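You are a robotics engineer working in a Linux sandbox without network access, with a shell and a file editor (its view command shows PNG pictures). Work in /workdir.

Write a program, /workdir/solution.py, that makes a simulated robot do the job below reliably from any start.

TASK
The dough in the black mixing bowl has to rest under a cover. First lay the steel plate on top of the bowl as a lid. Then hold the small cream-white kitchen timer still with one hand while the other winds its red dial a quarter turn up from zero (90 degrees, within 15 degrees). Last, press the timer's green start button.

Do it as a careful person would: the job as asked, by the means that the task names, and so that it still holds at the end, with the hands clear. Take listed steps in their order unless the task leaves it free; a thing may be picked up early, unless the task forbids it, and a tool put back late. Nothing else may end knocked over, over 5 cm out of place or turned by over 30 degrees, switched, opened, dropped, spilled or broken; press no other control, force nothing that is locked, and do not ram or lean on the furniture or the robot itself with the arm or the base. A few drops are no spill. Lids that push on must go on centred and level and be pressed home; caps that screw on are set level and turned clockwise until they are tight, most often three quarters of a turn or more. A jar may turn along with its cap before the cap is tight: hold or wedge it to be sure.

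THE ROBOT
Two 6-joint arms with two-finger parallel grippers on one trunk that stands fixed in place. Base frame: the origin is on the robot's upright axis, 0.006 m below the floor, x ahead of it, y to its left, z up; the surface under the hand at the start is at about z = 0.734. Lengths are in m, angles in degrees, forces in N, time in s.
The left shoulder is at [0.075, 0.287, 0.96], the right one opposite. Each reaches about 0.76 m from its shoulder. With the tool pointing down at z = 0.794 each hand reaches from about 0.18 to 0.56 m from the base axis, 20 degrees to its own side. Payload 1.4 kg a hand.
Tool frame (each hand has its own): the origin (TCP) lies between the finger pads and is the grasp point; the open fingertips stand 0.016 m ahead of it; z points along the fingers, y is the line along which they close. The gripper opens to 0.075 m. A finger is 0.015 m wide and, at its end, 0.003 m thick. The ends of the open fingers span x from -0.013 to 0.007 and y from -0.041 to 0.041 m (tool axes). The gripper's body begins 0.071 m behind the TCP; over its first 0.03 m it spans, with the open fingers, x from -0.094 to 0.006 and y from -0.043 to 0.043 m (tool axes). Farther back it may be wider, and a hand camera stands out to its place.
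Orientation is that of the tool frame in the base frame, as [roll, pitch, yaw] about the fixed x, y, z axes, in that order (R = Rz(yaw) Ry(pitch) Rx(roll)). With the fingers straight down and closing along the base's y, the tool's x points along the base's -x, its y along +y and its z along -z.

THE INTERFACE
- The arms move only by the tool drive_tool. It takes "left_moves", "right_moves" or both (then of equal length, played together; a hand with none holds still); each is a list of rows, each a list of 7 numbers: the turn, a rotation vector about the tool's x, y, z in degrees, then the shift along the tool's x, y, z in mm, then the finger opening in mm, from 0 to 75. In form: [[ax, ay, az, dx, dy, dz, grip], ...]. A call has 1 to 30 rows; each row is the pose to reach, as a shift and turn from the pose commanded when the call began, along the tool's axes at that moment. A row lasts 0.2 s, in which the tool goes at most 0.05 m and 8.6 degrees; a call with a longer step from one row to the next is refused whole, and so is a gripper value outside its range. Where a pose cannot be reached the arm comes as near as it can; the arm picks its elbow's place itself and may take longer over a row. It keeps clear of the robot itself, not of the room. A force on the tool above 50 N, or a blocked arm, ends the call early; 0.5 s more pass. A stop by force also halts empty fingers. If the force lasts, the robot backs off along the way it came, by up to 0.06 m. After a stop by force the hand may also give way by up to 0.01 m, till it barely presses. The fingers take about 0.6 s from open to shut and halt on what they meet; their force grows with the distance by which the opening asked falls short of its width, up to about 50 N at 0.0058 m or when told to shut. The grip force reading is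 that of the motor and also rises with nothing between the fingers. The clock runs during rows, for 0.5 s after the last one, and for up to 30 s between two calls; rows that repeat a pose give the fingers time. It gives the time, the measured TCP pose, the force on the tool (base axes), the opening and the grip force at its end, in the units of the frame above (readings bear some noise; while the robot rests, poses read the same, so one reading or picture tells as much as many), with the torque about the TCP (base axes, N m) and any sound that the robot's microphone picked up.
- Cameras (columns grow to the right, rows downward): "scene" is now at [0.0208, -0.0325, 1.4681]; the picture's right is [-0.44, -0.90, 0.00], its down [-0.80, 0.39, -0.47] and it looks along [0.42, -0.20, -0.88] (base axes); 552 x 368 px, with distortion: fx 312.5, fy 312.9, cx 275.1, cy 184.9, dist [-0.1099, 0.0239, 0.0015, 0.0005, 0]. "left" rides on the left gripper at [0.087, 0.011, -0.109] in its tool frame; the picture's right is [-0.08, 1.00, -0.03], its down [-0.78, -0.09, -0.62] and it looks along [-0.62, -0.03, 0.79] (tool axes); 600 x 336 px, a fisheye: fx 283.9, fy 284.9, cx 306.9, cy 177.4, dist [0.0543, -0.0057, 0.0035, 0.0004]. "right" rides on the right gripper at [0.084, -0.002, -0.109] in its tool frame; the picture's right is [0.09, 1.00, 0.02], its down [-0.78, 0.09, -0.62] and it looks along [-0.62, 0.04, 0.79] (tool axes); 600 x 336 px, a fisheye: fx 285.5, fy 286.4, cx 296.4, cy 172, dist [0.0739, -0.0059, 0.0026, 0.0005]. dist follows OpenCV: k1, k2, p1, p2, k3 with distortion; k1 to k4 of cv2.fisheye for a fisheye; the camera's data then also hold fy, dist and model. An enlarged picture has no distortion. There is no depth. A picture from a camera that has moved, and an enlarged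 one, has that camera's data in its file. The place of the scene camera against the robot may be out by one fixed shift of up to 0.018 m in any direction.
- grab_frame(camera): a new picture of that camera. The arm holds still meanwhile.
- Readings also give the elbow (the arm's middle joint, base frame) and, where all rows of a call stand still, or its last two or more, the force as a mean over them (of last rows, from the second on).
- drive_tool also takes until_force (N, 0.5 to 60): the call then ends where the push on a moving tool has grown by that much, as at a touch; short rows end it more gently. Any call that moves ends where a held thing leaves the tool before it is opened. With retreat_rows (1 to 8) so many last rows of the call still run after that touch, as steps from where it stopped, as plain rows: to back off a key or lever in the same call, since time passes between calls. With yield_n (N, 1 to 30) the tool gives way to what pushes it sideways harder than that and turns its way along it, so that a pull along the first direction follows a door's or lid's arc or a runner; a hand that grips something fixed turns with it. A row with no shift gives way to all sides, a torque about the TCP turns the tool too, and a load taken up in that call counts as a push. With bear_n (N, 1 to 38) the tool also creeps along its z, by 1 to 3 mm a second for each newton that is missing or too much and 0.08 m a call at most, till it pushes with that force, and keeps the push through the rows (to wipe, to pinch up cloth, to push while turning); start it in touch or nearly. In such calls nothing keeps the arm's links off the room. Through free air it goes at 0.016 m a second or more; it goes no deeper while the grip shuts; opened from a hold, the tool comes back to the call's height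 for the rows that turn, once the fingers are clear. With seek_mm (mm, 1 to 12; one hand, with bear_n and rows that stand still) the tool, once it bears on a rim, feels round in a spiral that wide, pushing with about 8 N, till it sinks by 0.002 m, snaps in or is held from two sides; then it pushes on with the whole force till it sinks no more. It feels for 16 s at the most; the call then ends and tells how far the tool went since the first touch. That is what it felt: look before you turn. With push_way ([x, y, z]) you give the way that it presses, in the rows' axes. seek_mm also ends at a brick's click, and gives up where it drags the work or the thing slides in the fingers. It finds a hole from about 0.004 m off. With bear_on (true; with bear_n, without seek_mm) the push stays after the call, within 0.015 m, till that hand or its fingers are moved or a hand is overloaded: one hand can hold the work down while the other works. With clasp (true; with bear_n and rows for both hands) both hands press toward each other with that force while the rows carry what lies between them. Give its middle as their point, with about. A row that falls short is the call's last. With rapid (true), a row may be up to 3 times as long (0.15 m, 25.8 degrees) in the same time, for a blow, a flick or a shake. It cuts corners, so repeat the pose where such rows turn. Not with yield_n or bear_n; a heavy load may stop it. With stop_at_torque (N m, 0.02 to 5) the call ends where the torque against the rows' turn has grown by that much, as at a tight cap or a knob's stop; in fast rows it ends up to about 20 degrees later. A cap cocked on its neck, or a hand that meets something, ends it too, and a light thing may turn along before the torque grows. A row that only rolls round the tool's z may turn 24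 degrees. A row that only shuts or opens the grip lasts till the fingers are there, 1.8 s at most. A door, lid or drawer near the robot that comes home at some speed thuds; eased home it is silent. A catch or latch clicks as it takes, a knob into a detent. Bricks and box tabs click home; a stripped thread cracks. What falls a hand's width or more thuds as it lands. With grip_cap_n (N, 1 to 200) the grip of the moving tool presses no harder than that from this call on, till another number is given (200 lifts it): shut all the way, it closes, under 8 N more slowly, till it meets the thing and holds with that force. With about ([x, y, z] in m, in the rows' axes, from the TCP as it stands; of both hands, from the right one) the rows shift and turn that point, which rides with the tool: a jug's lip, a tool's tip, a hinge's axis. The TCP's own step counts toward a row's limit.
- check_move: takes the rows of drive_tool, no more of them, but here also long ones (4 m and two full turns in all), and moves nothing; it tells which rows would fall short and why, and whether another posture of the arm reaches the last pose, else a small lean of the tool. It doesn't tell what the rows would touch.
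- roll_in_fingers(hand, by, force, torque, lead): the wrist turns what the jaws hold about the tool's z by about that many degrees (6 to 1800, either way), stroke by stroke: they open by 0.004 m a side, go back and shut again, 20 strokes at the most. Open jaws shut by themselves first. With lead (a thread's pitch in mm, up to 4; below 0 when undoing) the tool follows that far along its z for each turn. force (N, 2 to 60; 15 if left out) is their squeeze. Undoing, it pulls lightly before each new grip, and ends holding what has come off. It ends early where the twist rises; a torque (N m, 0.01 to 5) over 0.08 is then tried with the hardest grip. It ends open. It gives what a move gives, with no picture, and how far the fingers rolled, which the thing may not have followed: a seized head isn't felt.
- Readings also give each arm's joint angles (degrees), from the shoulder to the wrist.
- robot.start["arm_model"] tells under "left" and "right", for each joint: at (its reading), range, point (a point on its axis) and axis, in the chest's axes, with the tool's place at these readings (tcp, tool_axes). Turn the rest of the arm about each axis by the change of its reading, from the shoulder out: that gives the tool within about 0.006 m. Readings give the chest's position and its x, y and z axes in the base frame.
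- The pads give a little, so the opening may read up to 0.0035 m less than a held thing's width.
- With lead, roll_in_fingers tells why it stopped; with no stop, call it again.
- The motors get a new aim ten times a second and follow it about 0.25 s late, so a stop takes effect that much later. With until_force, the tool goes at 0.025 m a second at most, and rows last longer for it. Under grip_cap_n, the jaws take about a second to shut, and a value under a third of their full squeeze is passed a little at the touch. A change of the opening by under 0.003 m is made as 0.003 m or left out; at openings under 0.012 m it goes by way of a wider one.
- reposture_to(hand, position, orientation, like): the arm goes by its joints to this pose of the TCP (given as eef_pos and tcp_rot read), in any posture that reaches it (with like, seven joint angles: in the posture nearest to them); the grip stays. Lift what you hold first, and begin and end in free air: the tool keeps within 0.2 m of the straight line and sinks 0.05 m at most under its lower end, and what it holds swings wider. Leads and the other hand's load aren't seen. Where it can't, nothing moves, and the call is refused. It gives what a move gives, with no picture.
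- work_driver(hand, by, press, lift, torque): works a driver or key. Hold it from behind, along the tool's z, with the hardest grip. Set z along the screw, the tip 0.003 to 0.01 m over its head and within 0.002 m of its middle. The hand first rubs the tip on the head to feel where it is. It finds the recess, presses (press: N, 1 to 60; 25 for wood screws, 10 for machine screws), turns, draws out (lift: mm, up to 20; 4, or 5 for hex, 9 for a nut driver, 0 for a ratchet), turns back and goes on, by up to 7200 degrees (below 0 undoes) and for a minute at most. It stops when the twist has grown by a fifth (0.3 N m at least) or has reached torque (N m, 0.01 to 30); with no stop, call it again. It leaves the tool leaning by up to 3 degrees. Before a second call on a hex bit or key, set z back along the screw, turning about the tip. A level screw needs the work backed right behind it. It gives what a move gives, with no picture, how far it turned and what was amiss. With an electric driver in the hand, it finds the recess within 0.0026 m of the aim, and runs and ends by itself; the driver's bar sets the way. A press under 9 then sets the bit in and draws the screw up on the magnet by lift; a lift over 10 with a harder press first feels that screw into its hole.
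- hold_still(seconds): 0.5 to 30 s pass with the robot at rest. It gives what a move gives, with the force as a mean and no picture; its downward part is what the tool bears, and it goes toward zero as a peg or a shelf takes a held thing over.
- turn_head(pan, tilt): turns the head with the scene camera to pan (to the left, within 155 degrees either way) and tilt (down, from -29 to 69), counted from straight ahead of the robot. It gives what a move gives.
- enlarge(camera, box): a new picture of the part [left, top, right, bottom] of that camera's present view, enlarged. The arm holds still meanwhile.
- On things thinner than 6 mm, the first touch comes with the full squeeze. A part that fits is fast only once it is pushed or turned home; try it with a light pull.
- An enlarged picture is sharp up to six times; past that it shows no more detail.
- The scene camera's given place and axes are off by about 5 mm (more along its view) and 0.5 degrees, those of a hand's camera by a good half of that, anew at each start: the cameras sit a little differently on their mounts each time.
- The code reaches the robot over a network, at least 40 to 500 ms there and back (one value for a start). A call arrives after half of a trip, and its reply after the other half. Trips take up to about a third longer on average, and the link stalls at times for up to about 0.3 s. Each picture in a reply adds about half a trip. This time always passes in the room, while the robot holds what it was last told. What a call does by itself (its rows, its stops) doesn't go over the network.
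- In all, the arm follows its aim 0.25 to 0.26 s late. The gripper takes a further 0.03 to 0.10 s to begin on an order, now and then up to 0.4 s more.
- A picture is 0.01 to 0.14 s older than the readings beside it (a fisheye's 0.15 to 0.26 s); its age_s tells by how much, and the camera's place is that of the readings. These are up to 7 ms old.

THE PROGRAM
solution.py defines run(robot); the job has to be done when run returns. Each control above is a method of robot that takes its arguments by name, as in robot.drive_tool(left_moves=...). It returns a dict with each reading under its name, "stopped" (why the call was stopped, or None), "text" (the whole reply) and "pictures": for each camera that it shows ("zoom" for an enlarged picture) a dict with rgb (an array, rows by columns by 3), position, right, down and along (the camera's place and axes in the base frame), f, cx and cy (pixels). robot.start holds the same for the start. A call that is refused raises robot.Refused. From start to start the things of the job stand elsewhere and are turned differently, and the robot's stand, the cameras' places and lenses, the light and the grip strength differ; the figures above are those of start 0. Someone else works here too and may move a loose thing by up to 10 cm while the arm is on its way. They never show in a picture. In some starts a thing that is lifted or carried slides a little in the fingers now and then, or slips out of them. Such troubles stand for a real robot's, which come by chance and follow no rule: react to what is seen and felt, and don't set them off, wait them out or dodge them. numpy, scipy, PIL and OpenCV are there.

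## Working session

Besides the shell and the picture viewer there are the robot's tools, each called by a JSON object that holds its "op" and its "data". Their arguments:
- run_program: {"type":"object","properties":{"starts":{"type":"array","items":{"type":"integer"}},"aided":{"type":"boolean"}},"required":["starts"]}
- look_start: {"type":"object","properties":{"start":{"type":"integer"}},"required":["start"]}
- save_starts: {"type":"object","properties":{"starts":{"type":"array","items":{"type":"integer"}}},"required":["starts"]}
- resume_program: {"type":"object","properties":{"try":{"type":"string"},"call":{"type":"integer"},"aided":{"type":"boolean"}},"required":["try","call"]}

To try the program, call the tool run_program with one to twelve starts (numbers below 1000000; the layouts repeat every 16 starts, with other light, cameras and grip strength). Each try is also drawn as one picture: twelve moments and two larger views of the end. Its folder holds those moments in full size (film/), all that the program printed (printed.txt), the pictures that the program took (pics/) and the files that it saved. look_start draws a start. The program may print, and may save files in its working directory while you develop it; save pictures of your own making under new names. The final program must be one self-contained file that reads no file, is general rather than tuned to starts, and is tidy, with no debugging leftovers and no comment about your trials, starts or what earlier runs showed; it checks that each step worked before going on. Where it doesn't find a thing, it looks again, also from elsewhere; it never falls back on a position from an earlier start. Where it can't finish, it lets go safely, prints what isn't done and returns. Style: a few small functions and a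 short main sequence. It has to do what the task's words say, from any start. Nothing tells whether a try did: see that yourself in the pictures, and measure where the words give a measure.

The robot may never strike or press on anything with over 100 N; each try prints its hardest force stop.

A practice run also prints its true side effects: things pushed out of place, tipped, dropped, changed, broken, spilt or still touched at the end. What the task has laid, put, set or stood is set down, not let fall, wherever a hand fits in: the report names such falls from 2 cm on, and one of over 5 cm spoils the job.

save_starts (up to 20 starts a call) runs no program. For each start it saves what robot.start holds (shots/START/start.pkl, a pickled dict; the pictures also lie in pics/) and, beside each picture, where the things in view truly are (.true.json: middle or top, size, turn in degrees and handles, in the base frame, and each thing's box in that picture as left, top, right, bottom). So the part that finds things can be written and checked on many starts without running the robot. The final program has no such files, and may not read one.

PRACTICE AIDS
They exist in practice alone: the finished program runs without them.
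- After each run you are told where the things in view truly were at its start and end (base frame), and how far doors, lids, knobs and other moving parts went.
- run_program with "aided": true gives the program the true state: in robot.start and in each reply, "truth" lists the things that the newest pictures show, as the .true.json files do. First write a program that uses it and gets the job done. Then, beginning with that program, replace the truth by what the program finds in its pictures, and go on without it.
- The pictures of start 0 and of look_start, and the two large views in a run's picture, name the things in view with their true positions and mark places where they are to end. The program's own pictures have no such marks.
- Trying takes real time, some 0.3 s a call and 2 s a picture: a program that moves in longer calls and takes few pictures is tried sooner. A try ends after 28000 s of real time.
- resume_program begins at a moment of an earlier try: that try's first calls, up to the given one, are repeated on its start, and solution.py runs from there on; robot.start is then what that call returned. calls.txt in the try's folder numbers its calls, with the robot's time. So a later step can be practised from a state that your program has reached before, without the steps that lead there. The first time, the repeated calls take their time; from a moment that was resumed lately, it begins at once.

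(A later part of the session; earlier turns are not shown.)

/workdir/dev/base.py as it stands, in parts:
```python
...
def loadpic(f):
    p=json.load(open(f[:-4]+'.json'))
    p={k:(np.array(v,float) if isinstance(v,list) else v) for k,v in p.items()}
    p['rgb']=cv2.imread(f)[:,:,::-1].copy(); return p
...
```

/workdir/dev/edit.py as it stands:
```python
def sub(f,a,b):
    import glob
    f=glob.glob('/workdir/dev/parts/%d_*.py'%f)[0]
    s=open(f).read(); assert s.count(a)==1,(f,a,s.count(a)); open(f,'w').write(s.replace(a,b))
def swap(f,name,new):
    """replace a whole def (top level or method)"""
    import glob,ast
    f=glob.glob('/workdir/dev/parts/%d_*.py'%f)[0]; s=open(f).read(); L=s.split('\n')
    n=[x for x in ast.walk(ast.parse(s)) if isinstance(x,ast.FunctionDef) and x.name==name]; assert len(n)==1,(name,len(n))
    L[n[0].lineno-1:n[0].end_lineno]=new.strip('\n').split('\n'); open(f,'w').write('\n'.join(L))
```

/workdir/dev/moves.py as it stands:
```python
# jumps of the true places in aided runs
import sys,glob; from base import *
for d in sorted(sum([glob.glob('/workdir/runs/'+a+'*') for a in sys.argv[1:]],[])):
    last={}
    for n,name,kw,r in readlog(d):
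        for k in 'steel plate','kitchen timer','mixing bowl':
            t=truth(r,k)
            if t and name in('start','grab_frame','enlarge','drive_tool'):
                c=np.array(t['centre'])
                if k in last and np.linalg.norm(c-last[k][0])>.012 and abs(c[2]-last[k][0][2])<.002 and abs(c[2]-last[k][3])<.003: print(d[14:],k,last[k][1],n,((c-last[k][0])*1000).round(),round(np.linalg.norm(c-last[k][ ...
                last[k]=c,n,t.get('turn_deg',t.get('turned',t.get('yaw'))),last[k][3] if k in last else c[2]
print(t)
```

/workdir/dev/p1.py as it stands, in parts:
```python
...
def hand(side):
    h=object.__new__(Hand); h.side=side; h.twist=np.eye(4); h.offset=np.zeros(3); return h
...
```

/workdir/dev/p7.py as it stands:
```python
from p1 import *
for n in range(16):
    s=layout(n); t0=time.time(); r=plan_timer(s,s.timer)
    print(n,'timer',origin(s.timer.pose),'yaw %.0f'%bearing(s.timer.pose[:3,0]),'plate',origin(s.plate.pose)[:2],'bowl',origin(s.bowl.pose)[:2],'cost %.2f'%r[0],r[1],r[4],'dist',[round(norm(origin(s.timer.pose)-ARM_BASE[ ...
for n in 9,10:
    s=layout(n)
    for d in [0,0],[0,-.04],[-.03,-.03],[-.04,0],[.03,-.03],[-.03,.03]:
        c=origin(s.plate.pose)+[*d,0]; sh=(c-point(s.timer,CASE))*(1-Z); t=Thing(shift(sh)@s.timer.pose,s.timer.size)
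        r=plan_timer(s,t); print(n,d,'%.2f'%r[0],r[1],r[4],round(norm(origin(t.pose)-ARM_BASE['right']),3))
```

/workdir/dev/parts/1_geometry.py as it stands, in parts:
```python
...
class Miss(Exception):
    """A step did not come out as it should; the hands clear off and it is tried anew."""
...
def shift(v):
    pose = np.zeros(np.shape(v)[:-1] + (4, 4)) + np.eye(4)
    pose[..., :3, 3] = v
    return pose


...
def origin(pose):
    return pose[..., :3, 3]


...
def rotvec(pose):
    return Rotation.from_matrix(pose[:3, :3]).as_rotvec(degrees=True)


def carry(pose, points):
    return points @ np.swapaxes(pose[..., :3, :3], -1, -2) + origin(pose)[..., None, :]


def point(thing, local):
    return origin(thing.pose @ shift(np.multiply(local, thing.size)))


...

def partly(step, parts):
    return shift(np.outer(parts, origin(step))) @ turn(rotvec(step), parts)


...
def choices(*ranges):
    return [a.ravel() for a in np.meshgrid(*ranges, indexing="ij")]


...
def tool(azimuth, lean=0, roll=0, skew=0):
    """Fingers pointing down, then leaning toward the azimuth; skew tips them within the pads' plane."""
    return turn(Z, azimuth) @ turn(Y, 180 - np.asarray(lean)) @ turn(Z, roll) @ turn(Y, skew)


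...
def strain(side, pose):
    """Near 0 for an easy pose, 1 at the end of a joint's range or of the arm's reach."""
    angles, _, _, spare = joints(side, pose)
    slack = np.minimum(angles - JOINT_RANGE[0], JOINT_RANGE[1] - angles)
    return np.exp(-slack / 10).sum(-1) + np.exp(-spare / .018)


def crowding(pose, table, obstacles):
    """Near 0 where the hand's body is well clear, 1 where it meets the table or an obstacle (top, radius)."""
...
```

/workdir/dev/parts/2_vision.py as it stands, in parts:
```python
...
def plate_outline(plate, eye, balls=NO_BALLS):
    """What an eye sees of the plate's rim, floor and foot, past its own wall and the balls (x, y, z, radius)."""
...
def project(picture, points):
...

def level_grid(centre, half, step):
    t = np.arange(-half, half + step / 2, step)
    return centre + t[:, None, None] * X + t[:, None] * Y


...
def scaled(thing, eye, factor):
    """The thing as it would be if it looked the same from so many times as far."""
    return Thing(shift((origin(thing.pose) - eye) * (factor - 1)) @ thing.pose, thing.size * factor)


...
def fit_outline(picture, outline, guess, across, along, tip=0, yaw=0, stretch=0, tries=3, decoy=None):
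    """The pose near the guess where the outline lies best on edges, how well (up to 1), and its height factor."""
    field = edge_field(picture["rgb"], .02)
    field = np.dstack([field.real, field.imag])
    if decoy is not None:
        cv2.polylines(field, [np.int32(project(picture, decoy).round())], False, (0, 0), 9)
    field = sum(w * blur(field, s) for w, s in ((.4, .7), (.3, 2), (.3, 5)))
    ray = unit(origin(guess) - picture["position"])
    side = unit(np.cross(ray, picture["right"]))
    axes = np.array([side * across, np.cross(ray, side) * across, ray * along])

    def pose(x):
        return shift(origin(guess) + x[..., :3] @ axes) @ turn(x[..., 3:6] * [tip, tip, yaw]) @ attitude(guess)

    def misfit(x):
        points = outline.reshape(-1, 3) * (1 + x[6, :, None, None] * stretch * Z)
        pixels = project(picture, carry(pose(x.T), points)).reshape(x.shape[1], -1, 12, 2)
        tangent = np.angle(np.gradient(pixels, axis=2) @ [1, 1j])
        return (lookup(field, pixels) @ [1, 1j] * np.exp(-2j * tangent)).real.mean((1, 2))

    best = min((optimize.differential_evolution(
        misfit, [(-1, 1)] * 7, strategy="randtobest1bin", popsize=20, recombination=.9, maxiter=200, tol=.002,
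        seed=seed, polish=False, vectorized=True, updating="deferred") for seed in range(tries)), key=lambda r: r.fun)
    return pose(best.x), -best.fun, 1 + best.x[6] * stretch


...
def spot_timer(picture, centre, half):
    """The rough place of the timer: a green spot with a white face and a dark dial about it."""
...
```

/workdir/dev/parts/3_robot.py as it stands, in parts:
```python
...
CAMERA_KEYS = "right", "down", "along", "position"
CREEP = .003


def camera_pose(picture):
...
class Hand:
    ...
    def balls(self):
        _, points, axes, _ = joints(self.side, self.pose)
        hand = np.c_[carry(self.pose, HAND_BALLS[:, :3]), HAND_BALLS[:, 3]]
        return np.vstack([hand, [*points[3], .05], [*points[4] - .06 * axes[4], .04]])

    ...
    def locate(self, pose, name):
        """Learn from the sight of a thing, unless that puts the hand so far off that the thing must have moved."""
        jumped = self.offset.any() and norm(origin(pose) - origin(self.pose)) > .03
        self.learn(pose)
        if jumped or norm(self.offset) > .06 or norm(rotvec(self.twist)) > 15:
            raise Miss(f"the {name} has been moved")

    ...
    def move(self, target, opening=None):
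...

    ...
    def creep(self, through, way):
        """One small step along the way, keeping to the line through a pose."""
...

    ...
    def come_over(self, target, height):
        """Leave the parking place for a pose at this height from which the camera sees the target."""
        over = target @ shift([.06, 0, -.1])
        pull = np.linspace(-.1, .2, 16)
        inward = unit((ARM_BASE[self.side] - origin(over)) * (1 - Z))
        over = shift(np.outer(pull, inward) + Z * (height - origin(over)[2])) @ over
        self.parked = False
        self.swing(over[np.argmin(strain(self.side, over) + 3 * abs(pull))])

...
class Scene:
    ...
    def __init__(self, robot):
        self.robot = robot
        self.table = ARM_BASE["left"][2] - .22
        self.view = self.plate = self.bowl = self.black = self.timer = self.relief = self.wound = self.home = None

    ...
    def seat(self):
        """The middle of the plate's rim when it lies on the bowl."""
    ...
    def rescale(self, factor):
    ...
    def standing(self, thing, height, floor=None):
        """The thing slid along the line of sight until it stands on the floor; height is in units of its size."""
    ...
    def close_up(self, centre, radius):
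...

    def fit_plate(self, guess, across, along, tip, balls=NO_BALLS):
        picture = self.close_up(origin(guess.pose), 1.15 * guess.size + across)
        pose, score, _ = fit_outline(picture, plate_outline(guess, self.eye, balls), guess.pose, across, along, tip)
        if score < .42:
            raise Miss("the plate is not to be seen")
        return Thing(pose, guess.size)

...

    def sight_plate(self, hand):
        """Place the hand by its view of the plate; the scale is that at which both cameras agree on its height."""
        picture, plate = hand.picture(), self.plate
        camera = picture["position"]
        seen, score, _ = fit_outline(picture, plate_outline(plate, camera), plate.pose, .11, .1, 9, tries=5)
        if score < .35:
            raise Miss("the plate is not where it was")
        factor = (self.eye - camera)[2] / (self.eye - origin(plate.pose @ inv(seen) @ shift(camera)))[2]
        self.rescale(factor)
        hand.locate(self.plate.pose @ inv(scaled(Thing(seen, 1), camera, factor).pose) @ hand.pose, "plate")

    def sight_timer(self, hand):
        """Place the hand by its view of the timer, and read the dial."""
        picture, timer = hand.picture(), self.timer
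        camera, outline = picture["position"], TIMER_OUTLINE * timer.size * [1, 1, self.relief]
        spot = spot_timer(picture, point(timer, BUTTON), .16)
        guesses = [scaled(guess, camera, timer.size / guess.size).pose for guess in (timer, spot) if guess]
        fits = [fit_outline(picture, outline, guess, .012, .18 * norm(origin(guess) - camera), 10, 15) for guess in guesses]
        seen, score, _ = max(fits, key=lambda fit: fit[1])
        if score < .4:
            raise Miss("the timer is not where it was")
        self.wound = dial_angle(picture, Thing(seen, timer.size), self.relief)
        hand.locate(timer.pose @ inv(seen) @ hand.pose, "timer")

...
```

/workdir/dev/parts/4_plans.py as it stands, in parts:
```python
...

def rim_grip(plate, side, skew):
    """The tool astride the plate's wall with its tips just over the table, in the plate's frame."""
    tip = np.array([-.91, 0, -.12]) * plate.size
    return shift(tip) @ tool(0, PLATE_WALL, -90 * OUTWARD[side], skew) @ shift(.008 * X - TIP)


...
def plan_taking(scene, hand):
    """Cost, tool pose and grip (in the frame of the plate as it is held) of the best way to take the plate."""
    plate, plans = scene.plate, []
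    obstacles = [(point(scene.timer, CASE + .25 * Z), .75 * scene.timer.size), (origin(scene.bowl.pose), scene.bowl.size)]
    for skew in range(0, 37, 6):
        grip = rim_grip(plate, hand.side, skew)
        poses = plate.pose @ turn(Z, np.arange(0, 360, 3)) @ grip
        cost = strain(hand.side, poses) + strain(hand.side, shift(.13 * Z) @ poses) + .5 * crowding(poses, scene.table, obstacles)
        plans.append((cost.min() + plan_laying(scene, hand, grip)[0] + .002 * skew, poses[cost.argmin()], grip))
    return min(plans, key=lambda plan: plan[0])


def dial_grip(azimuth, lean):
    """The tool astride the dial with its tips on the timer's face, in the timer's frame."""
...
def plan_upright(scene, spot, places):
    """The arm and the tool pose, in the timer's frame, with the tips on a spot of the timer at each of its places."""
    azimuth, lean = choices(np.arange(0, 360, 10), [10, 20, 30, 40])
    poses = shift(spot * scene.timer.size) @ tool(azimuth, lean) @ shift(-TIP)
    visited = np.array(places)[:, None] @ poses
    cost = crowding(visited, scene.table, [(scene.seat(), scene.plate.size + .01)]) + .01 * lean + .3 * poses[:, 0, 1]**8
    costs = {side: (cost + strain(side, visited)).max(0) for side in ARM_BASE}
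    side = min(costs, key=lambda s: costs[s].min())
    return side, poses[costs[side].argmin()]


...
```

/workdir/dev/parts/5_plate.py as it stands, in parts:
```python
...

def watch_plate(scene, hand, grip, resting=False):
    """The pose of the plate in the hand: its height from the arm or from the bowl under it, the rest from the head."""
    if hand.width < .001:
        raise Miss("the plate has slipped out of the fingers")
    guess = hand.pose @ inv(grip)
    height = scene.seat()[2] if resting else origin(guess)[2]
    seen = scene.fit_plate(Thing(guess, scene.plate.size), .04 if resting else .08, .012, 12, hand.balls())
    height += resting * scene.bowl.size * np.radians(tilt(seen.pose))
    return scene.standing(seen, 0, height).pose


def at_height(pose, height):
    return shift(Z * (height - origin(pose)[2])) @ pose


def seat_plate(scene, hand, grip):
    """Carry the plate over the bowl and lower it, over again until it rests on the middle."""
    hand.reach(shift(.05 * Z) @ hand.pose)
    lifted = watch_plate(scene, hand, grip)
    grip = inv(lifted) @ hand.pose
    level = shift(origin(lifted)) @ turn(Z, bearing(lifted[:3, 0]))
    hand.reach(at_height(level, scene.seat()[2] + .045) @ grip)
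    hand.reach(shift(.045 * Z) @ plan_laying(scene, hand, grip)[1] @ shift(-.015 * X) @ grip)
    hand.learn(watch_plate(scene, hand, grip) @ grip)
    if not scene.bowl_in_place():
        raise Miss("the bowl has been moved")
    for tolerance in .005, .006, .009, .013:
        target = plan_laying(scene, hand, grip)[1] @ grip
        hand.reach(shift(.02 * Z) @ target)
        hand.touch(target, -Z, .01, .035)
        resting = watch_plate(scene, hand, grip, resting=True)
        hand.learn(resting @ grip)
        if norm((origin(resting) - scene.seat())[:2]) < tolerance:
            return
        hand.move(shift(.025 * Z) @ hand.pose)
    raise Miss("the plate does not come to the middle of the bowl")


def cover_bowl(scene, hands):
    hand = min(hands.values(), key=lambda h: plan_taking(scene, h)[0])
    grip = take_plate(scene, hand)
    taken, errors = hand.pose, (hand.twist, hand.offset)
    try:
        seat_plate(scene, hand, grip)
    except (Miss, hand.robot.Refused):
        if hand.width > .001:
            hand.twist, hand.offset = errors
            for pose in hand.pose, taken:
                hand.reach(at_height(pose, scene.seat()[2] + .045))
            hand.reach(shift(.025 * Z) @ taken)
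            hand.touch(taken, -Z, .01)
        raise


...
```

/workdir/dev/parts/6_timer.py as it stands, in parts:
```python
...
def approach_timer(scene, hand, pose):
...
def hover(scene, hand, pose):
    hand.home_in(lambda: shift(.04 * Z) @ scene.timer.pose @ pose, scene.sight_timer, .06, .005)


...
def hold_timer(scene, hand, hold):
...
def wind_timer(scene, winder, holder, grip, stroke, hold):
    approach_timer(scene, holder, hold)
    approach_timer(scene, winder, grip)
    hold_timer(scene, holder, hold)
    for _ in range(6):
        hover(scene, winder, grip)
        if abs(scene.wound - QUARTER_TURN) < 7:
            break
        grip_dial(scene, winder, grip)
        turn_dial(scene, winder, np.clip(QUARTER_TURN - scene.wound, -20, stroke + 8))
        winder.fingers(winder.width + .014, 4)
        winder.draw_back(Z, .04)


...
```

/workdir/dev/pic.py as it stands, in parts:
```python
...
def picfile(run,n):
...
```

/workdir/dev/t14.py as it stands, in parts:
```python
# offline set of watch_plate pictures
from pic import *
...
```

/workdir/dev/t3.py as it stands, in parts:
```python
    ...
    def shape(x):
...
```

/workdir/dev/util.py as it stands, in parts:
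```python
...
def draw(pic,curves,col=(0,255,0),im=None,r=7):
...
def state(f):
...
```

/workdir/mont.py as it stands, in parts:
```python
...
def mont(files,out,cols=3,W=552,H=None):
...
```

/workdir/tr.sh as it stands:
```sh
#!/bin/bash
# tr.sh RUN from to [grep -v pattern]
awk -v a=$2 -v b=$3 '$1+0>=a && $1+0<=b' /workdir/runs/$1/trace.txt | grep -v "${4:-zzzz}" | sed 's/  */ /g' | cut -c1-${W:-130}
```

```bash
cd /workdir/dev && python - <<'E'
from edit import *
sub(2,"False, (0, 0), 9)","False, (0, 0), 7)")
sub(2,'''def level_grid(''','''def in_frame(picture, pose, outline):
    pixels = project(picture, carry(pose, outline[:, 6]))
    return np.mean(((pixels > 0) & (pixels < picture["rgb"].shape[1::-1])).all(1))


def level_grid(''')
swap(3,'touch','''
    def touch(self, target, way, beyond=.025):
        """Creep toward and past the target until the hand stays behind its aim and is pushed back."""
        self.move(shift(-.01 * way) @ target)
        start, force = origin(self.pose), self.force
        for sent in np.arange(CREEP, .025 + beyond, CREEP):
            self.creep(target, way)
            lag = sent - dot(origin(self.pose) - start, way)
            if lag > (.007 if self.force[2] > 2 else .02) or dot(force - self.force, way) > 14:
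                return
        raise Miss(f"the {self.side} hand met nothing where it should have touched")
''')
swap(3,'fit_plate','''
    def fit_plate(self, guess, across, along, tip, hand=None):
        """With the hand that holds it: leave out what the hand hides, and the bowl's rim, which looks like the plate's."""
        picture = self.close_up(origin(guess.pose), 1.15 * guess.size + across)
        outline = plate_outline(guess, self.eye, hand.balls() if hand else NO_BALLS)
        decoy = carry(self.bowl.pose, BOWL_NEAR_RIM * self.bowl.size) if hand else None
        pose, score, _ = fit_outline(picture, outline, guess.pose, across, along, tip, decoy=decoy)
        if score < (.33 if hand else .45):
            raise Miss("the plate is not to be seen")
        return Thing(pose, guess.size)
''')
swap(3,'sight_plate','''
    def sight_plate(self, hand):
        """Place the hand by its view of the plate; the scale is that at which both cameras agree on its height."""
        picture, plate = hand.picture(), self.plate
        camera, ranges = picture["position"], (.035, .025, 4) if hand.offset.any() else (.11, .1, 9)
        seen, score, _ = fit_outline(picture, plate_outline(plate, camera), plate.pose, *ranges, tries=5)
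        if score < .33:
            raise Miss("the plate is not where it was")
        factor = (self.eye - camera)[2] / (self.eye - origin(plate.pose @ inv(seen) @ shift(camera)))[2]
        hand.locate(scaled(plate, self.eye, factor).pose @ inv(scaled(Thing(seen, 1), camera, factor).pose) @ hand.pose, "plate")
        self.rescale(factor)
''')
sub(3,'''        if score < .4:
            raise Miss("the timer is not where''','''        if score < .36 * max(in_frame(picture, seen, outline), .8):
            raise Miss("the timer is not where''')
sub(3,'''        self.table = ARM_BASE["left"][2] - .22
''','''        self.table, self.failed_poses = ARM_BASE["left"][2] - .22, []
''')
sub(3,"over = target @ shift([.06, 0, -.1])","over = target @ OVERLOOK")
sub(3,"CREEP = .003\n","CREEP = .003\nOVERLOOK = shift([.06, 0, -.1])\n")
swap(4,'rim_grip','''
def shunned(scene, poses):
    """A cost for holding the tool as it was held when something went wrong."""
    return sum(.2 * np.exp(-((poses - failed)[..., :3, :3]**2).sum((-1, -2)) / .4) for failed in scene.failed_poses)


def effort(scene, side, poses):
    """What speaks against tool poses at the timer."""
    return strain(side, poses) + crowding(poses, scene.table, [(scene.seat(), scene.plate.size + .01)]) + shunned(scene, poses)


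def rim_grip(plate, side, skew):
    """The tool astride the plate's wall with its tips just over the table, in the plate's frame."""
    tip = np.array([-.91, 0, -.12]) * plate.size - OUTWARD[side] * (.006 + .0003 * skew) * Y
    return shift(tip) @ tool(0, PLATE_WALL, -90 * OUTWARD[side], skew) @ shift(.008 * X - TIP)
''')
sub(4,'''        cost = strain(hand.side, poses) + strain(hand.side, shift(.13 * Z) @ poses) + .5 * crowding(poses, scene.table, obstacles)
''','''        cost = strain(hand.side, poses) + strain(hand.side, at_height(poses, scene.seat()[2] + .045))
        cost += .5 * crowding(poses, scene.table, obstacles) + shunned(scene, poses)
''')
swap(4,'plan_timer','''
def hovering(pose):
    return shift(.04 * Z) @ pose @ shift(.012 * X)


def plan_timer(scene, timer):
    """Cost, winding arm, holding arm, the grip at the start of a stroke, the stroke's length and the hold."""
    plans = []
    for winder, holder in (("left", "right"), ("right", "left")):
        along, azimuth, lean, roll = choices([-.1, .18, .46], np.arange(0, 360, 15), [35, 45, 55, 63], [-90, -45, 0, 45, 90])
        holds = shift((np.outer(along, X) + .55 * Y) * timer.size) @ tool(azimuth, lean, roll) @ shift(-TIP)
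        holding = effort(scene, holder, timer.pose @ holds) + .003 * lean
        keep = holding.argsort()[:400]
        holds, holding = holds[keep], holding[keep]
        holder_balls = carry(holds, HAND_BALLS[:, :3]).reshape(-1, 3)
        azimuth, lean, stroke = choices(np.arange(0, 360, 10), [10, 20, 30, 40], [90, 45])
        grips = dial_grip(azimuth[:, None] - np.outer(stroke, np.linspace(0, 1, 4)), lean[:, None])
        winding = effort(scene, winder, timer.pose @ grips).max(1)
        winding += .005 * abs(lean - 18) + .2 * (stroke < 90) + .3 * grips[:, 0, 0, 1]**8
        radii = HAND_BALLS[:, 3] + .02 * (HAND_BALLS[:, 2] > -.07)
        for i in winding.argsort()[:30]:
            visited = np.array([*grips[i], hovering(grips[i, 0]), shift(.06 * Z) @ grips[i, 0] @ OVERLOOK])
            apart = distance.cdist(holder_balls, carry(visited, HAND_BALLS[:, :3]).reshape(-1, 3))
            gap = ((apart - np.tile(radii, len(visited))).min(1).reshape(len(holds), -1) - HAND_BALLS[:, 3]).min(1)
            cost = winding[i] + holding + np.exp(-gap / .012)
            k = cost.argmin()
            plans.append((cost[k], winder, holder, grips[i, 0], stroke[i], holds[k]))
    return min(plans, key=lambda plan: plan[0])
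''')
sub(4,'''    visited = np.array(places)[:, None] @ poses
    cost = crowding(visited, scene.table, [(scene.seat(), scene.plate.size + .01)]) + .01 * lean + .3 * poses[:, 0, 1]**8
    costs = {side: (cost + strain(side, visited)).max(0) for side in ARM_BASE}
''','''    cost = .01 * lean + .3 * poses[:, 0, 1]**8
    costs = {side: cost + effort(scene, side, np.array(places)[:, None] @ poses).max(0) for side in ARM_BASE}
''')
sub(5,'''def at_height(pose, height):
    return shift(Z * (height - origin(pose)[2])) @ pose


''','')
sub(1,'''def partly(''','''def at_height(pose, height):
    return shift(Z * (height - origin(pose))) @ pose


def partly(''')
swap(5,'watch_plate','''
def watch_plate(scene, hand, grip, resting=False):
    """The pose of the plate in the hand: its height from the arm or from the bowl under it, the rest from the head."""
    if hand.width < .001:
        raise Miss("the plate has slipped out of the fingers")
    seen = scene.fit_plate(Thing(hand.pose @ inv(grip), scene.plate.size), .04 if resting else .06, .012, 9, hand)
    height = scene.seat()[2] + .004 if resting else origin(seen.pose + hand.pose - seen.pose @ grip)[2]
    return scene.standing(seen, 0, height).pose
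''')
sub(5,"hand.touch(target, -Z, .01, .035)","hand.touch(target, -Z, .04)")
sub(5,"hand.touch(taken, -Z, .01)","hand.touch(taken, -Z)")
sub(6,"lambda: shift(.04 * Z) @ scene.timer.pose @ pose,","lambda: scene.timer.pose @ hovering(pose),")
sub(6,'''    approach_timer(scene, winder, grip)
    hold_timer(scene, holder, hold)
''','''    hold_timer(scene, holder, hold)
    approach_timer(scene, winder, grip)
''')
E
python p7.py | head -16 | sed 's/.*cost/cost/; s/dist.*//' | tr '\n' ';'; python p1.py | cut -c1-48 | tr '\n' ';'
```

```text
cost 0.74 right 45 ;cost 0.88 right 45 ;cost 0.36 right 90 ;cost 0.40 right 90 ;cost 0.65 right 45 ;cost 0.25 left 90 ;cost 0.77 left 45 ;cost 0.64 left 45 ;cost 0.59 left 45 ;cost 671.82 left 90 ;cost 75.30 left 90 ;cost 0.47 right 90 ;cost 0.46 right 90 ;cost 0.45 left 90 ;cost 0.54 right 45 ;cost 0.28 left 90 ;0 right 0.15 lay 0.11 skew 0 az 36 slope 0 [ 9. ;1 right 0.24 lay 0.19 skew 0 az 36 slope 0 [16. ;2 left 0.12 lay 0.04 skew 0 az -40 slope 0 [-10.;3 left 0.81 lay 0.62 skew -30 az -4 slope 0 [ -1;4 left 0.17 lay 0.08 skew 0 az -36 slope 0 [ -6.;5 right 0.12 lay 0.07 skew 0 az 40 slope 0 [ 8. ;6 left 0.19 lay 0.10 skew 0 az -32 slope 0 [ -8.;7 right 0.27 lay 0.23 skew 0 az 32 slope 0 [18. ;8 left 0.27 lay 0.24 skew 0 az -32 slope 0 [-16.;9 left 0.28 lay 0.16 skew 0 az 20 slope 0 [ 52. ;10 left 0.29 lay 0.26 skew 0 az 16 slope 0 [ 33.;11 left 0.34 lay 0.31 skew 0 az -28 slope 0 [-19;12 right 0.26 lay 0.21 skew 0 az 32 slope 0 [14.;13 left 0.13 lay 0.10 skew 0 az -44 slope 0 [-13;14 left 1.73 lay 1.43 skew -36 az 8 slope 0 [ -1;15 right 0.16 lay 0.12 skew 0 az 36 slope 0 [11.;
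```

{"op": "run_program", "data": {"starts": [9,10,2], "aided": true}}

```text
start 9: the program ran to its end; ended at 499 s after 341 calls; force stops 0; side effects: none; picture: runs/014_start9/film.png
truly, at the start (base frame, m): steel plate middle [0.494, 0.4, 0.797], turned -85.0 degrees; mixing bowl middle [0.559, 0.72, 0.837], turned -44.0 degrees; kitchen timer middle [0.296, 0.536, 0.796], turned -43.0 degrees; timer dial middle [0.272, 0.533, 0.816], turned to 0.0 degrees (shut 0.0, open 180.0); timer start button middle [0.301, 0.505, 0.81], slid to -0.0 (shut 0.0, open 0.002)
truly, at the end (base frame, m): steel plate middle [0.566, 0.728, 0.897], turned -48.0 degrees; mixing bowl middle [0.56, 0.72, 0.837], turned -44.0 degrees; kitchen timer middle [0.304, 0.531, 0.796], turned -42.0 degrees; timer dial middle [0.28, 0.528, 0.816], turned to 90.0 degrees (shut 0.0, open 180.0); timer start button middle [0.31, 0.5, 0.81], slid to -0.0 (shut 0.0, open 0.002)
truly, parts that move: timer dial turns from 0 (shut) to 180 (open) degrees: 0 at the start, 0 to 90.1 on the way, 90 at the end; timer start button slides from 0 (shut) to 2 (open) mm: -0 at the start, -0 to 1.5 on the way, -0 at the end; bamboo mat strip turns from -10 (shut) to 270 (open) degrees: -0.1 at the start, -0.1 to -0.1 on the way, -0.1 at the end; bamboo mat strip turns from -100 (shut) to 100 (open) degrees: -0 at the start, -0 to -0 on the way, -0 at the end; bamboo mat strip turns from -100 (shut) to 100 (open) degrees: 0.2 at the start, 0.2 to 0.2 on the way, 0.2 at the end; bamboo mat strip turns from -100 (shut) to 100 (open) degrees: 0 at the start, 0 to 0 on the way, -0 at the end; bamboo mat strip turns from -10 (shut) to 270 (open) degrees: -0.2 at the start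, -0.2 to -0.2 on the way, -0.2 at the end; bamboo mat strip turns from -100 (shut) to 100 (open) degrees: -0 at the start, -0 to -0 on the way, -0 at the end
the timer has been moved
the timer has been moved
the timer has been moved
the timer has been moved
the timer has been moved
Done.

start 10: the program ran to its end; ended at 531 s after 359 calls; force stops 0; side effects: none; picture: runs/014_start10/film.png
truly, at the start (base frame, m): steel plate middle [0.515, 0.282, 0.797], turned -37.0 degrees; mixing bowl middle [0.677, 0.593, 0.837], turned -50.0 degrees; kitchen timer middle [0.304, 0.548, 0.797], turned 110.0 degrees; timer dial middle [0.325, 0.54, 0.818], turned to 0.0 degrees (shut 0.0, open 180.0); timer start button middle [0.313, 0.577, 0.812], slid to -0.0 (shut 0.0, open 0.002)
truly, at the end (base frame, m): steel plate middle [0.684, 0.598, 0.896], turned 0.0 degrees; mixing bowl middle [0.676, 0.593, 0.837], turned -50.0 degrees; kitchen timer middle [0.305, 0.554, 0.797], turned 112.0 degrees; timer dial middle [0.326, 0.546, 0.818], turned to 90.0 degrees (shut 0.0, open 180.0); timer start button middle [0.312, 0.582, 0.812], slid to -0.0 (shut 0.0, open 0.002)
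truly, parts that move: timer dial turns from 0 (shut) to 180 (open) degrees: 0 at the start, 0 to 90 on the way, 90 at the end; timer start button slides from 0 (shut) to 2 (open) mm: -0 at the start, -0 to 1.9 on the way, -0 at the end; bamboo mat strip turns from -100 (shut) to 100 (open) degrees: -0 at the start, -0 to -0 on the way, -0 at the end; bamboo mat strip turns from -10 (shut) to 270 (open) degrees: -0.2 at the start, -0.3 to -0.2 on the way, -0.2 at the end; bamboo mat strip turns from -100 (shut) to 100 (open) degrees: -0 at the start, -0 to -0 on the way, -0 at the end; bamboo mat strip turns from -100 (shut) to 100 (open) degrees: 0.2 at the start, 0.2 to 0.3 on the way, 0.3 at the end; bamboo mat strip turns from -10 (shut) to 270 (open) degrees: -0.1 at the start, -0.1 to -0.1 on the way, -0.1 at the end; bamboo mat strip turns from -100 (shut) to 100 (open) degrees: -0 at the start, -0 to -0 on the way, -0 at the end
the left arm stopped: stopped in row 3 (left hand): the held thing left the tool; the commanded pose is now the measured one
Done.

start 2: the program ran to its end; ended at 240 s after 219 calls; force stops 0; side effects: none; picture: runs/014_start2/film.png
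truly, at the start (base frame, m): steel plate middle [0.366, -0.223, 0.784], turned -97.0 degrees; mixing bowl middle [0.652, 0.068, 0.824], turned -85.0 degrees; kitchen timer middle [0.438, 0.047, 0.784], turned 65.0 degrees; timer dial middle [0.447, 0.027, 0.805], turned to 0.0 degrees (shut 0.0, open 180.0); timer start button middle [0.464, 0.061, 0.799], slid to -0.0 (shut 0.0, open 0.002); bamboo mat strip middle [0.579, -0.262, 0.776], turned to -0.1 degrees (shut -10.0, open 270.0); bamboo mat strip middle [0.579, -0.262, 0.774], turned to 0.0 degrees (shut -100.0, open 100.0); bamboo mat strip middle [0.619, -0.257, 0.776], turned to 0.1 degrees (shut -100.0, open 100.0); onion dough middle [0.65, 0.076, 0.807]; bamboo mat strip middle [0.644, 0.157, 0.774], turned to 0.0 degrees (shut -100.0, open 100.0); bamboo mat strip middle [0.647, 0.158, 0.776], turned to -0.1 degrees (shut -10.0, open 270.0); bamboo mat strip middle [0.669, 0.12, 0.774], turned to -0.0 degrees (shut -100.0, open 100.0); bamboo mat strip middle [0.671, 0.122, 0.776], turned to 0.1 degrees (shut -100.0, open 100.0); bamboo mat strip middle [0.662, -0.252, 0.776], turned to 0.0 degrees (shut -100.0, open 100.0)
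truly, at the end (base frame, m): steel plate middle [0.654, 0.066, 0.883], turned -71.0 degrees; mixing bowl middle [0.652, 0.068, 0.824], turned -85.0 degrees; kitchen timer middle [0.439, 0.047, 0.784], turned 66.0 degrees; timer dial middle [0.448, 0.027, 0.805], turned to 90.0 degrees (shut 0.0, open 180.0); timer start button middle [0.464, 0.062, 0.799], slid to -0.0 (shut 0.0, open 0.002)
truly, parts that move: timer dial turns from 0 (shut) to 180 (open) degrees: 0 at the start, 0 to 90.1 on the way, 90 at the end; timer start button slides from 0 (shut) to 2 (open) mm: -0 at the start, -0 to 2.1 on the way, -0 at the end; bamboo mat strip turns from -10 (shut) to 270 (open) degrees: -0.1 at the start, -0.1 to -0.1 on the way, -0.1 at the end; bamboo mat strip turns from -100 (shut) to 100 (open) degrees: 0 at the start, 0 to 0 on the way, 0 at the end; bamboo mat strip turns from -100 (shut) to 100 (open) degrees: 0.1 at the start, 0.1 to 0.1 on the way, 0.1 at the end; bamboo mat strip turns from -100 (shut) to 100 (open) degrees: 0 at the start, -0.1 to 0 on the way, 0 at the end; bamboo mat strip turns from -10 (shut) to 270 (open) degrees: -0.1 at the start, -0.3 to -0.1 on the way, -0.2 at the end; bamboo mat strip turns from -100 (shut) to 100 (open) degrees: -0 at the start, -0.1 to -0 on the way, -0 at the end
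Done.
```

```bash
cd /workdir && python dev/moves.py 014 | grep -v "^{"; grep -B4 "park\|draw_back" runs/014_start9/trace.txt | grep -B3 "learn" | grep -v "dial\|^--" | sed 's/  */ /g' | cut -c1-120 | head -40; python dev/t17.py '014*'; python dev/seat.py '014*'
```

```text
014_start9 kitchen timer 275 276 [-12.  -1.   1.] 12 -154.0 -154.0
2 park r [ 371.5 -301.7 974.7] F [ 2.4 -0.1 -0.6] w 74.9 
60 plate-seat [1.6 1.5 4. ] tilt 2.9
60 learn left [-1.1 4.5 -8. ] [-0.1 -1.5 -0. ]
197 fit 15 q 0.55 k 1.00 d [ 0.7 -1.8 -0.4] [-0. -0.8 -0. ] tilt 0.8
197 fit 15 q 0.55 k 1.00 d [ 1. 0.1 -0.2] [ 0.5 -0.8 -0.4] tilt 0.9
197 learn left [-2.4 14.6 -1.4] [-2.7 1.7 7.2]
223 fit 15 q 0.46 k 1.00 d [ 0. -0.4 6. ] [ -4.3 -10. 0.8] tilt 10.9
223 learn left [ 60. -18.3 0.8] [ 4.4 10. -2.6]
230 fit 15 q 0.47 k 1.00 d [0.3 0.2 5.9] [ 1.3 -10. 2. ] tilt 10.1
230 learn left [61.3 14.5 1.3] [-1.1 10. -4. ]
237 fit 15 q 0.48 k 1.00 d [-1. -0.2 7.8] [ 2.3 -9.8 1.4] tilt 10.1
237 learn left [61.4 20.3 -1.4] [-2.1 9.9 -3.4]
244 fit 15 q 0.47 k 1.00 d [-0.5 -0. 7. ] [ 0.2 -9.8 1.3] tilt 9.8
244 learn left [60.6 7.9 0.3] [-0. 9.8 -3.3]
251 fit 15 q 0.48 k 1.00 d [-0.7 -0.6 7.1] [ -0.7 -10. 0.5] tilt 10.0
251 learn left [61.4 2.7 -0. ] [ 0.9 10. -2.7]
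014_start10 left skew -2 w 4.3 plate(in,toolx) [0. 0.] [ 3. -3.] [-1.  1.] yaw [0.0, 2.0, 0.0] hand [ 4.  1. -4.]
014_start2 left skew 0 w 2.8 plate(in,toolx) [0. 0.] [3. 0.] [-1. -2.] yaw [0.0, 0.0, 0.0] hand [ 2. -0. -3.]
014_start9 left skew -1 w 3.8 plate(in,toolx) [0. 0.] [ 6. -1.] [-1. -5.] yaw [0.0, 1.0, 2.0] hand [ 7. -3. -4.]
014_start10
    35 air  seen -4,-8,30 t8  true 3,-3,22 t7
    48 rest seen 4,5,4 t4  true 10,7,3 t3
    68 rest seen -2,1,4 t1  true 7,5,0 t0
      release ['8,5,0 t0', '8,5,0 t0', '8,5,0 t0', '8,5,0 t0', '8,5,0 t0']
    82 == bowl_covered True 8,5,0 t0
014_start2
    36 air  seen -4,1,44 t2  true -12,1,48 t2
    52 rest seen -6,-2,4 t3  true -4,-1,1 t2
    68 rest seen -5,0,4 t3  true 2,-2,-1 t0
      release ['2,-2,0 t0', '2,-2,0 t0', '2,-2,0 t0', '2,-2,0 t0', '2,-2,0 t0']
    83 == bowl_covered True 2,-2,0 t0
014_start9
    35 air  seen -6,-3,44 t1  true -5,1,40 t1
    44 rest seen -2,5,4 t2  true 1,10,2 t1
    60 rest seen 2,2,4 t3  true 4,7,2 t2
      release ['5,8,0 t0', '5,8,0 t0', '5,8,0 t0', '5,8,0 t0', '5,8,0 t0']
    74 == bowl_covered True 5,8,0 t0
```

```bash
cd /workdir && ./tr.sh 014_start9 253 281 "dial\| touch l\|plan"; cd dev; cat > t18.py <<'E'
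from pic import *
s=state(sorted(glob.glob('/workdir/runs/014_start9/state22*.pkl'))[0]); ims=[]; t=s.timer; print(s.relief,t.size)
for n in 223,258,262:
    p=loadpic(picfile('014_start9',n)); c=p['position']; ol=TIMER_OUTLINE*t.size*[1,1,s.relief]
    sp=spot_timer(p,point(t,BUTTON),.16); g=scaled(sp,c,t.size/sp.size).pose
    for tip in 20,3:
        pose,q,_=fit_outline(p,ol,g,.012,.18*norm(origin(g)-c),tip,15); print(n,tip,'%.3f'%q,rotvec(pose@inv(t.pose)))
        m=project(p,origin(pose@shift(CASE*t.size))); k=3; P=dict(p,rgb=cv2.warpAffine(p['rgb'],np.array([[k,0,200-k*m[0]],[0,k,200-k*m[1]]]),(400,400),flags=cv2.INTER_CUBIC),f=p['f']*k,fy=p['fy']*k,cx=k*(p['cx']-m[0])+200,cy=k*(p['cy']-m[1])+200)
        ims.append(draw(P,carry(pose,ol.reshape(-1,3)),r=8))
mont(ims[0::2]+ims[1::2],'../pics/a.png',3,400)
E
python t18.py
```

```text
253 swing l [ 59.6 522.8 1019.1] F [0.6 4.1 2.5] w 74.9 
255 fit 15 q 0.68 k 1.05 d [ 6.6 4.2 -10.7] [0. 0. 1.9] tilt 0.0
255 survey plate [576. 744.9 907.2] 116.0 bowl [570.8 740.9 881.4] 95.4 timer [480.7 348.8 803.6] 88.7 wound 90 tilt 0.4
255 == timer_set False
256 swing l [400.9 340.8 972.3] F [-5.5 -0.8 -0.6] w 74.9 
257 fingers l [401.8 340.1 972.5] F [-5.7 0.1 -2.7] w 74.9 
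258 fit 15 q 0.45 k 1.00 d [-0.8 -6. -0.3] [ 0.8 -4.8 1.8] tilt 4.9
258 fit 15 q 0.45 k 1.00 d [ 1.4 -0.3 0.9] [ 1.5 -5.1 -0.2] tilt 5.4
258 learn left [29.7 12.2 4.5] [-0.8 4.8 -1.8]
259 reach l [470.2 349.5 860.3] F [-2.6 0.4 0.1] w 60.2 
260 reach l [464.9 347.4 853. ] F [1.7 0.3 0.7] w 60.2 
261 reach l [465. 347.3 853.1] F [-0.4 1.6 -0.7] w 60.2 
262 fit 15 q 0.40 k 1.00 d [13.6 2.1 2.2] [ 1.3 -1.5 4.6] tilt 2.0
262 fit 15 q 0.40 k 1.00 d [1.5 0.1 2.7] [ 1.5 -1.9 2.2] tilt 2.5
262 learn left [23.4 16.6 2.7] [-2.1 6.8 -6.1]
263 reach l [465.3 347.4 858.1] F [-2.4 0.2 -1.1] w 60.2 
264 fit 15 q 0.39 k 1.00 d [-0.7 0.8 0.6] [-0.6 -0.9 -0.2] tilt 1.1
264 fit 15 q 0.39 k 1.00 d [ 1.3 -0.3 0.9] [-0.5 -1. 1.6] tilt 1.1
264 learn left [27.8 13.9 2.3] [-1.7 7.8 -5.8]
265 reach l [480.8 347.9 844.8] F [-3.6 -1. 1. ] w 47.0 
266 reach l [480.9 348. 839.6] F [-6.9 -0.2 -0.1] w 47.0 
272 touched [3.5 0.3 7.5]
274 fingers l [482. 348.8 827.7] F [0.4 0.7 2.3] w 30.7 
275 fingers l [482. 349. 827.6] F [-0.6 -0.2 2.1] w 30.7 
276 reach l [471.9 349.2 831.9] F [-1.6 -1.9 -3.2] w 32.3 
277 reach l [480.7 349.7 844.2] F [ 0.1 0.4 -4.7] w 30.4 
278 reach l [444.8 387.8 847.1] F [ 3.7 -0.7 -1.7] w 30.4 
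279 reach l [441.9 389.3 844.9] F [ 2.3 -0.5 -0.8] w 30.4 
280 reach l [399.4 429.6 845.9] F [ 3.1 0.5 -1.3] w 30.4 
281 reach l [355.7 468.7 845.5] F [ 3.9 2.1 -1.4] w 29.8 
1.0506480908275995 0.0887706149505151
223 20 0.469 [  2.239 -19.944   4.282]
223 3 0.448 [ 1.112 -2.946  1.396]
258 20 0.463 [  3.397 -20.054   5.151]
258 3 0.446 [ 0.907 -3.008  1.542]
262 20 0.399 [ 2.139 -6.857  6.02 ]
262 3 0.379 [ 1.633 -2.553  3.593]
```

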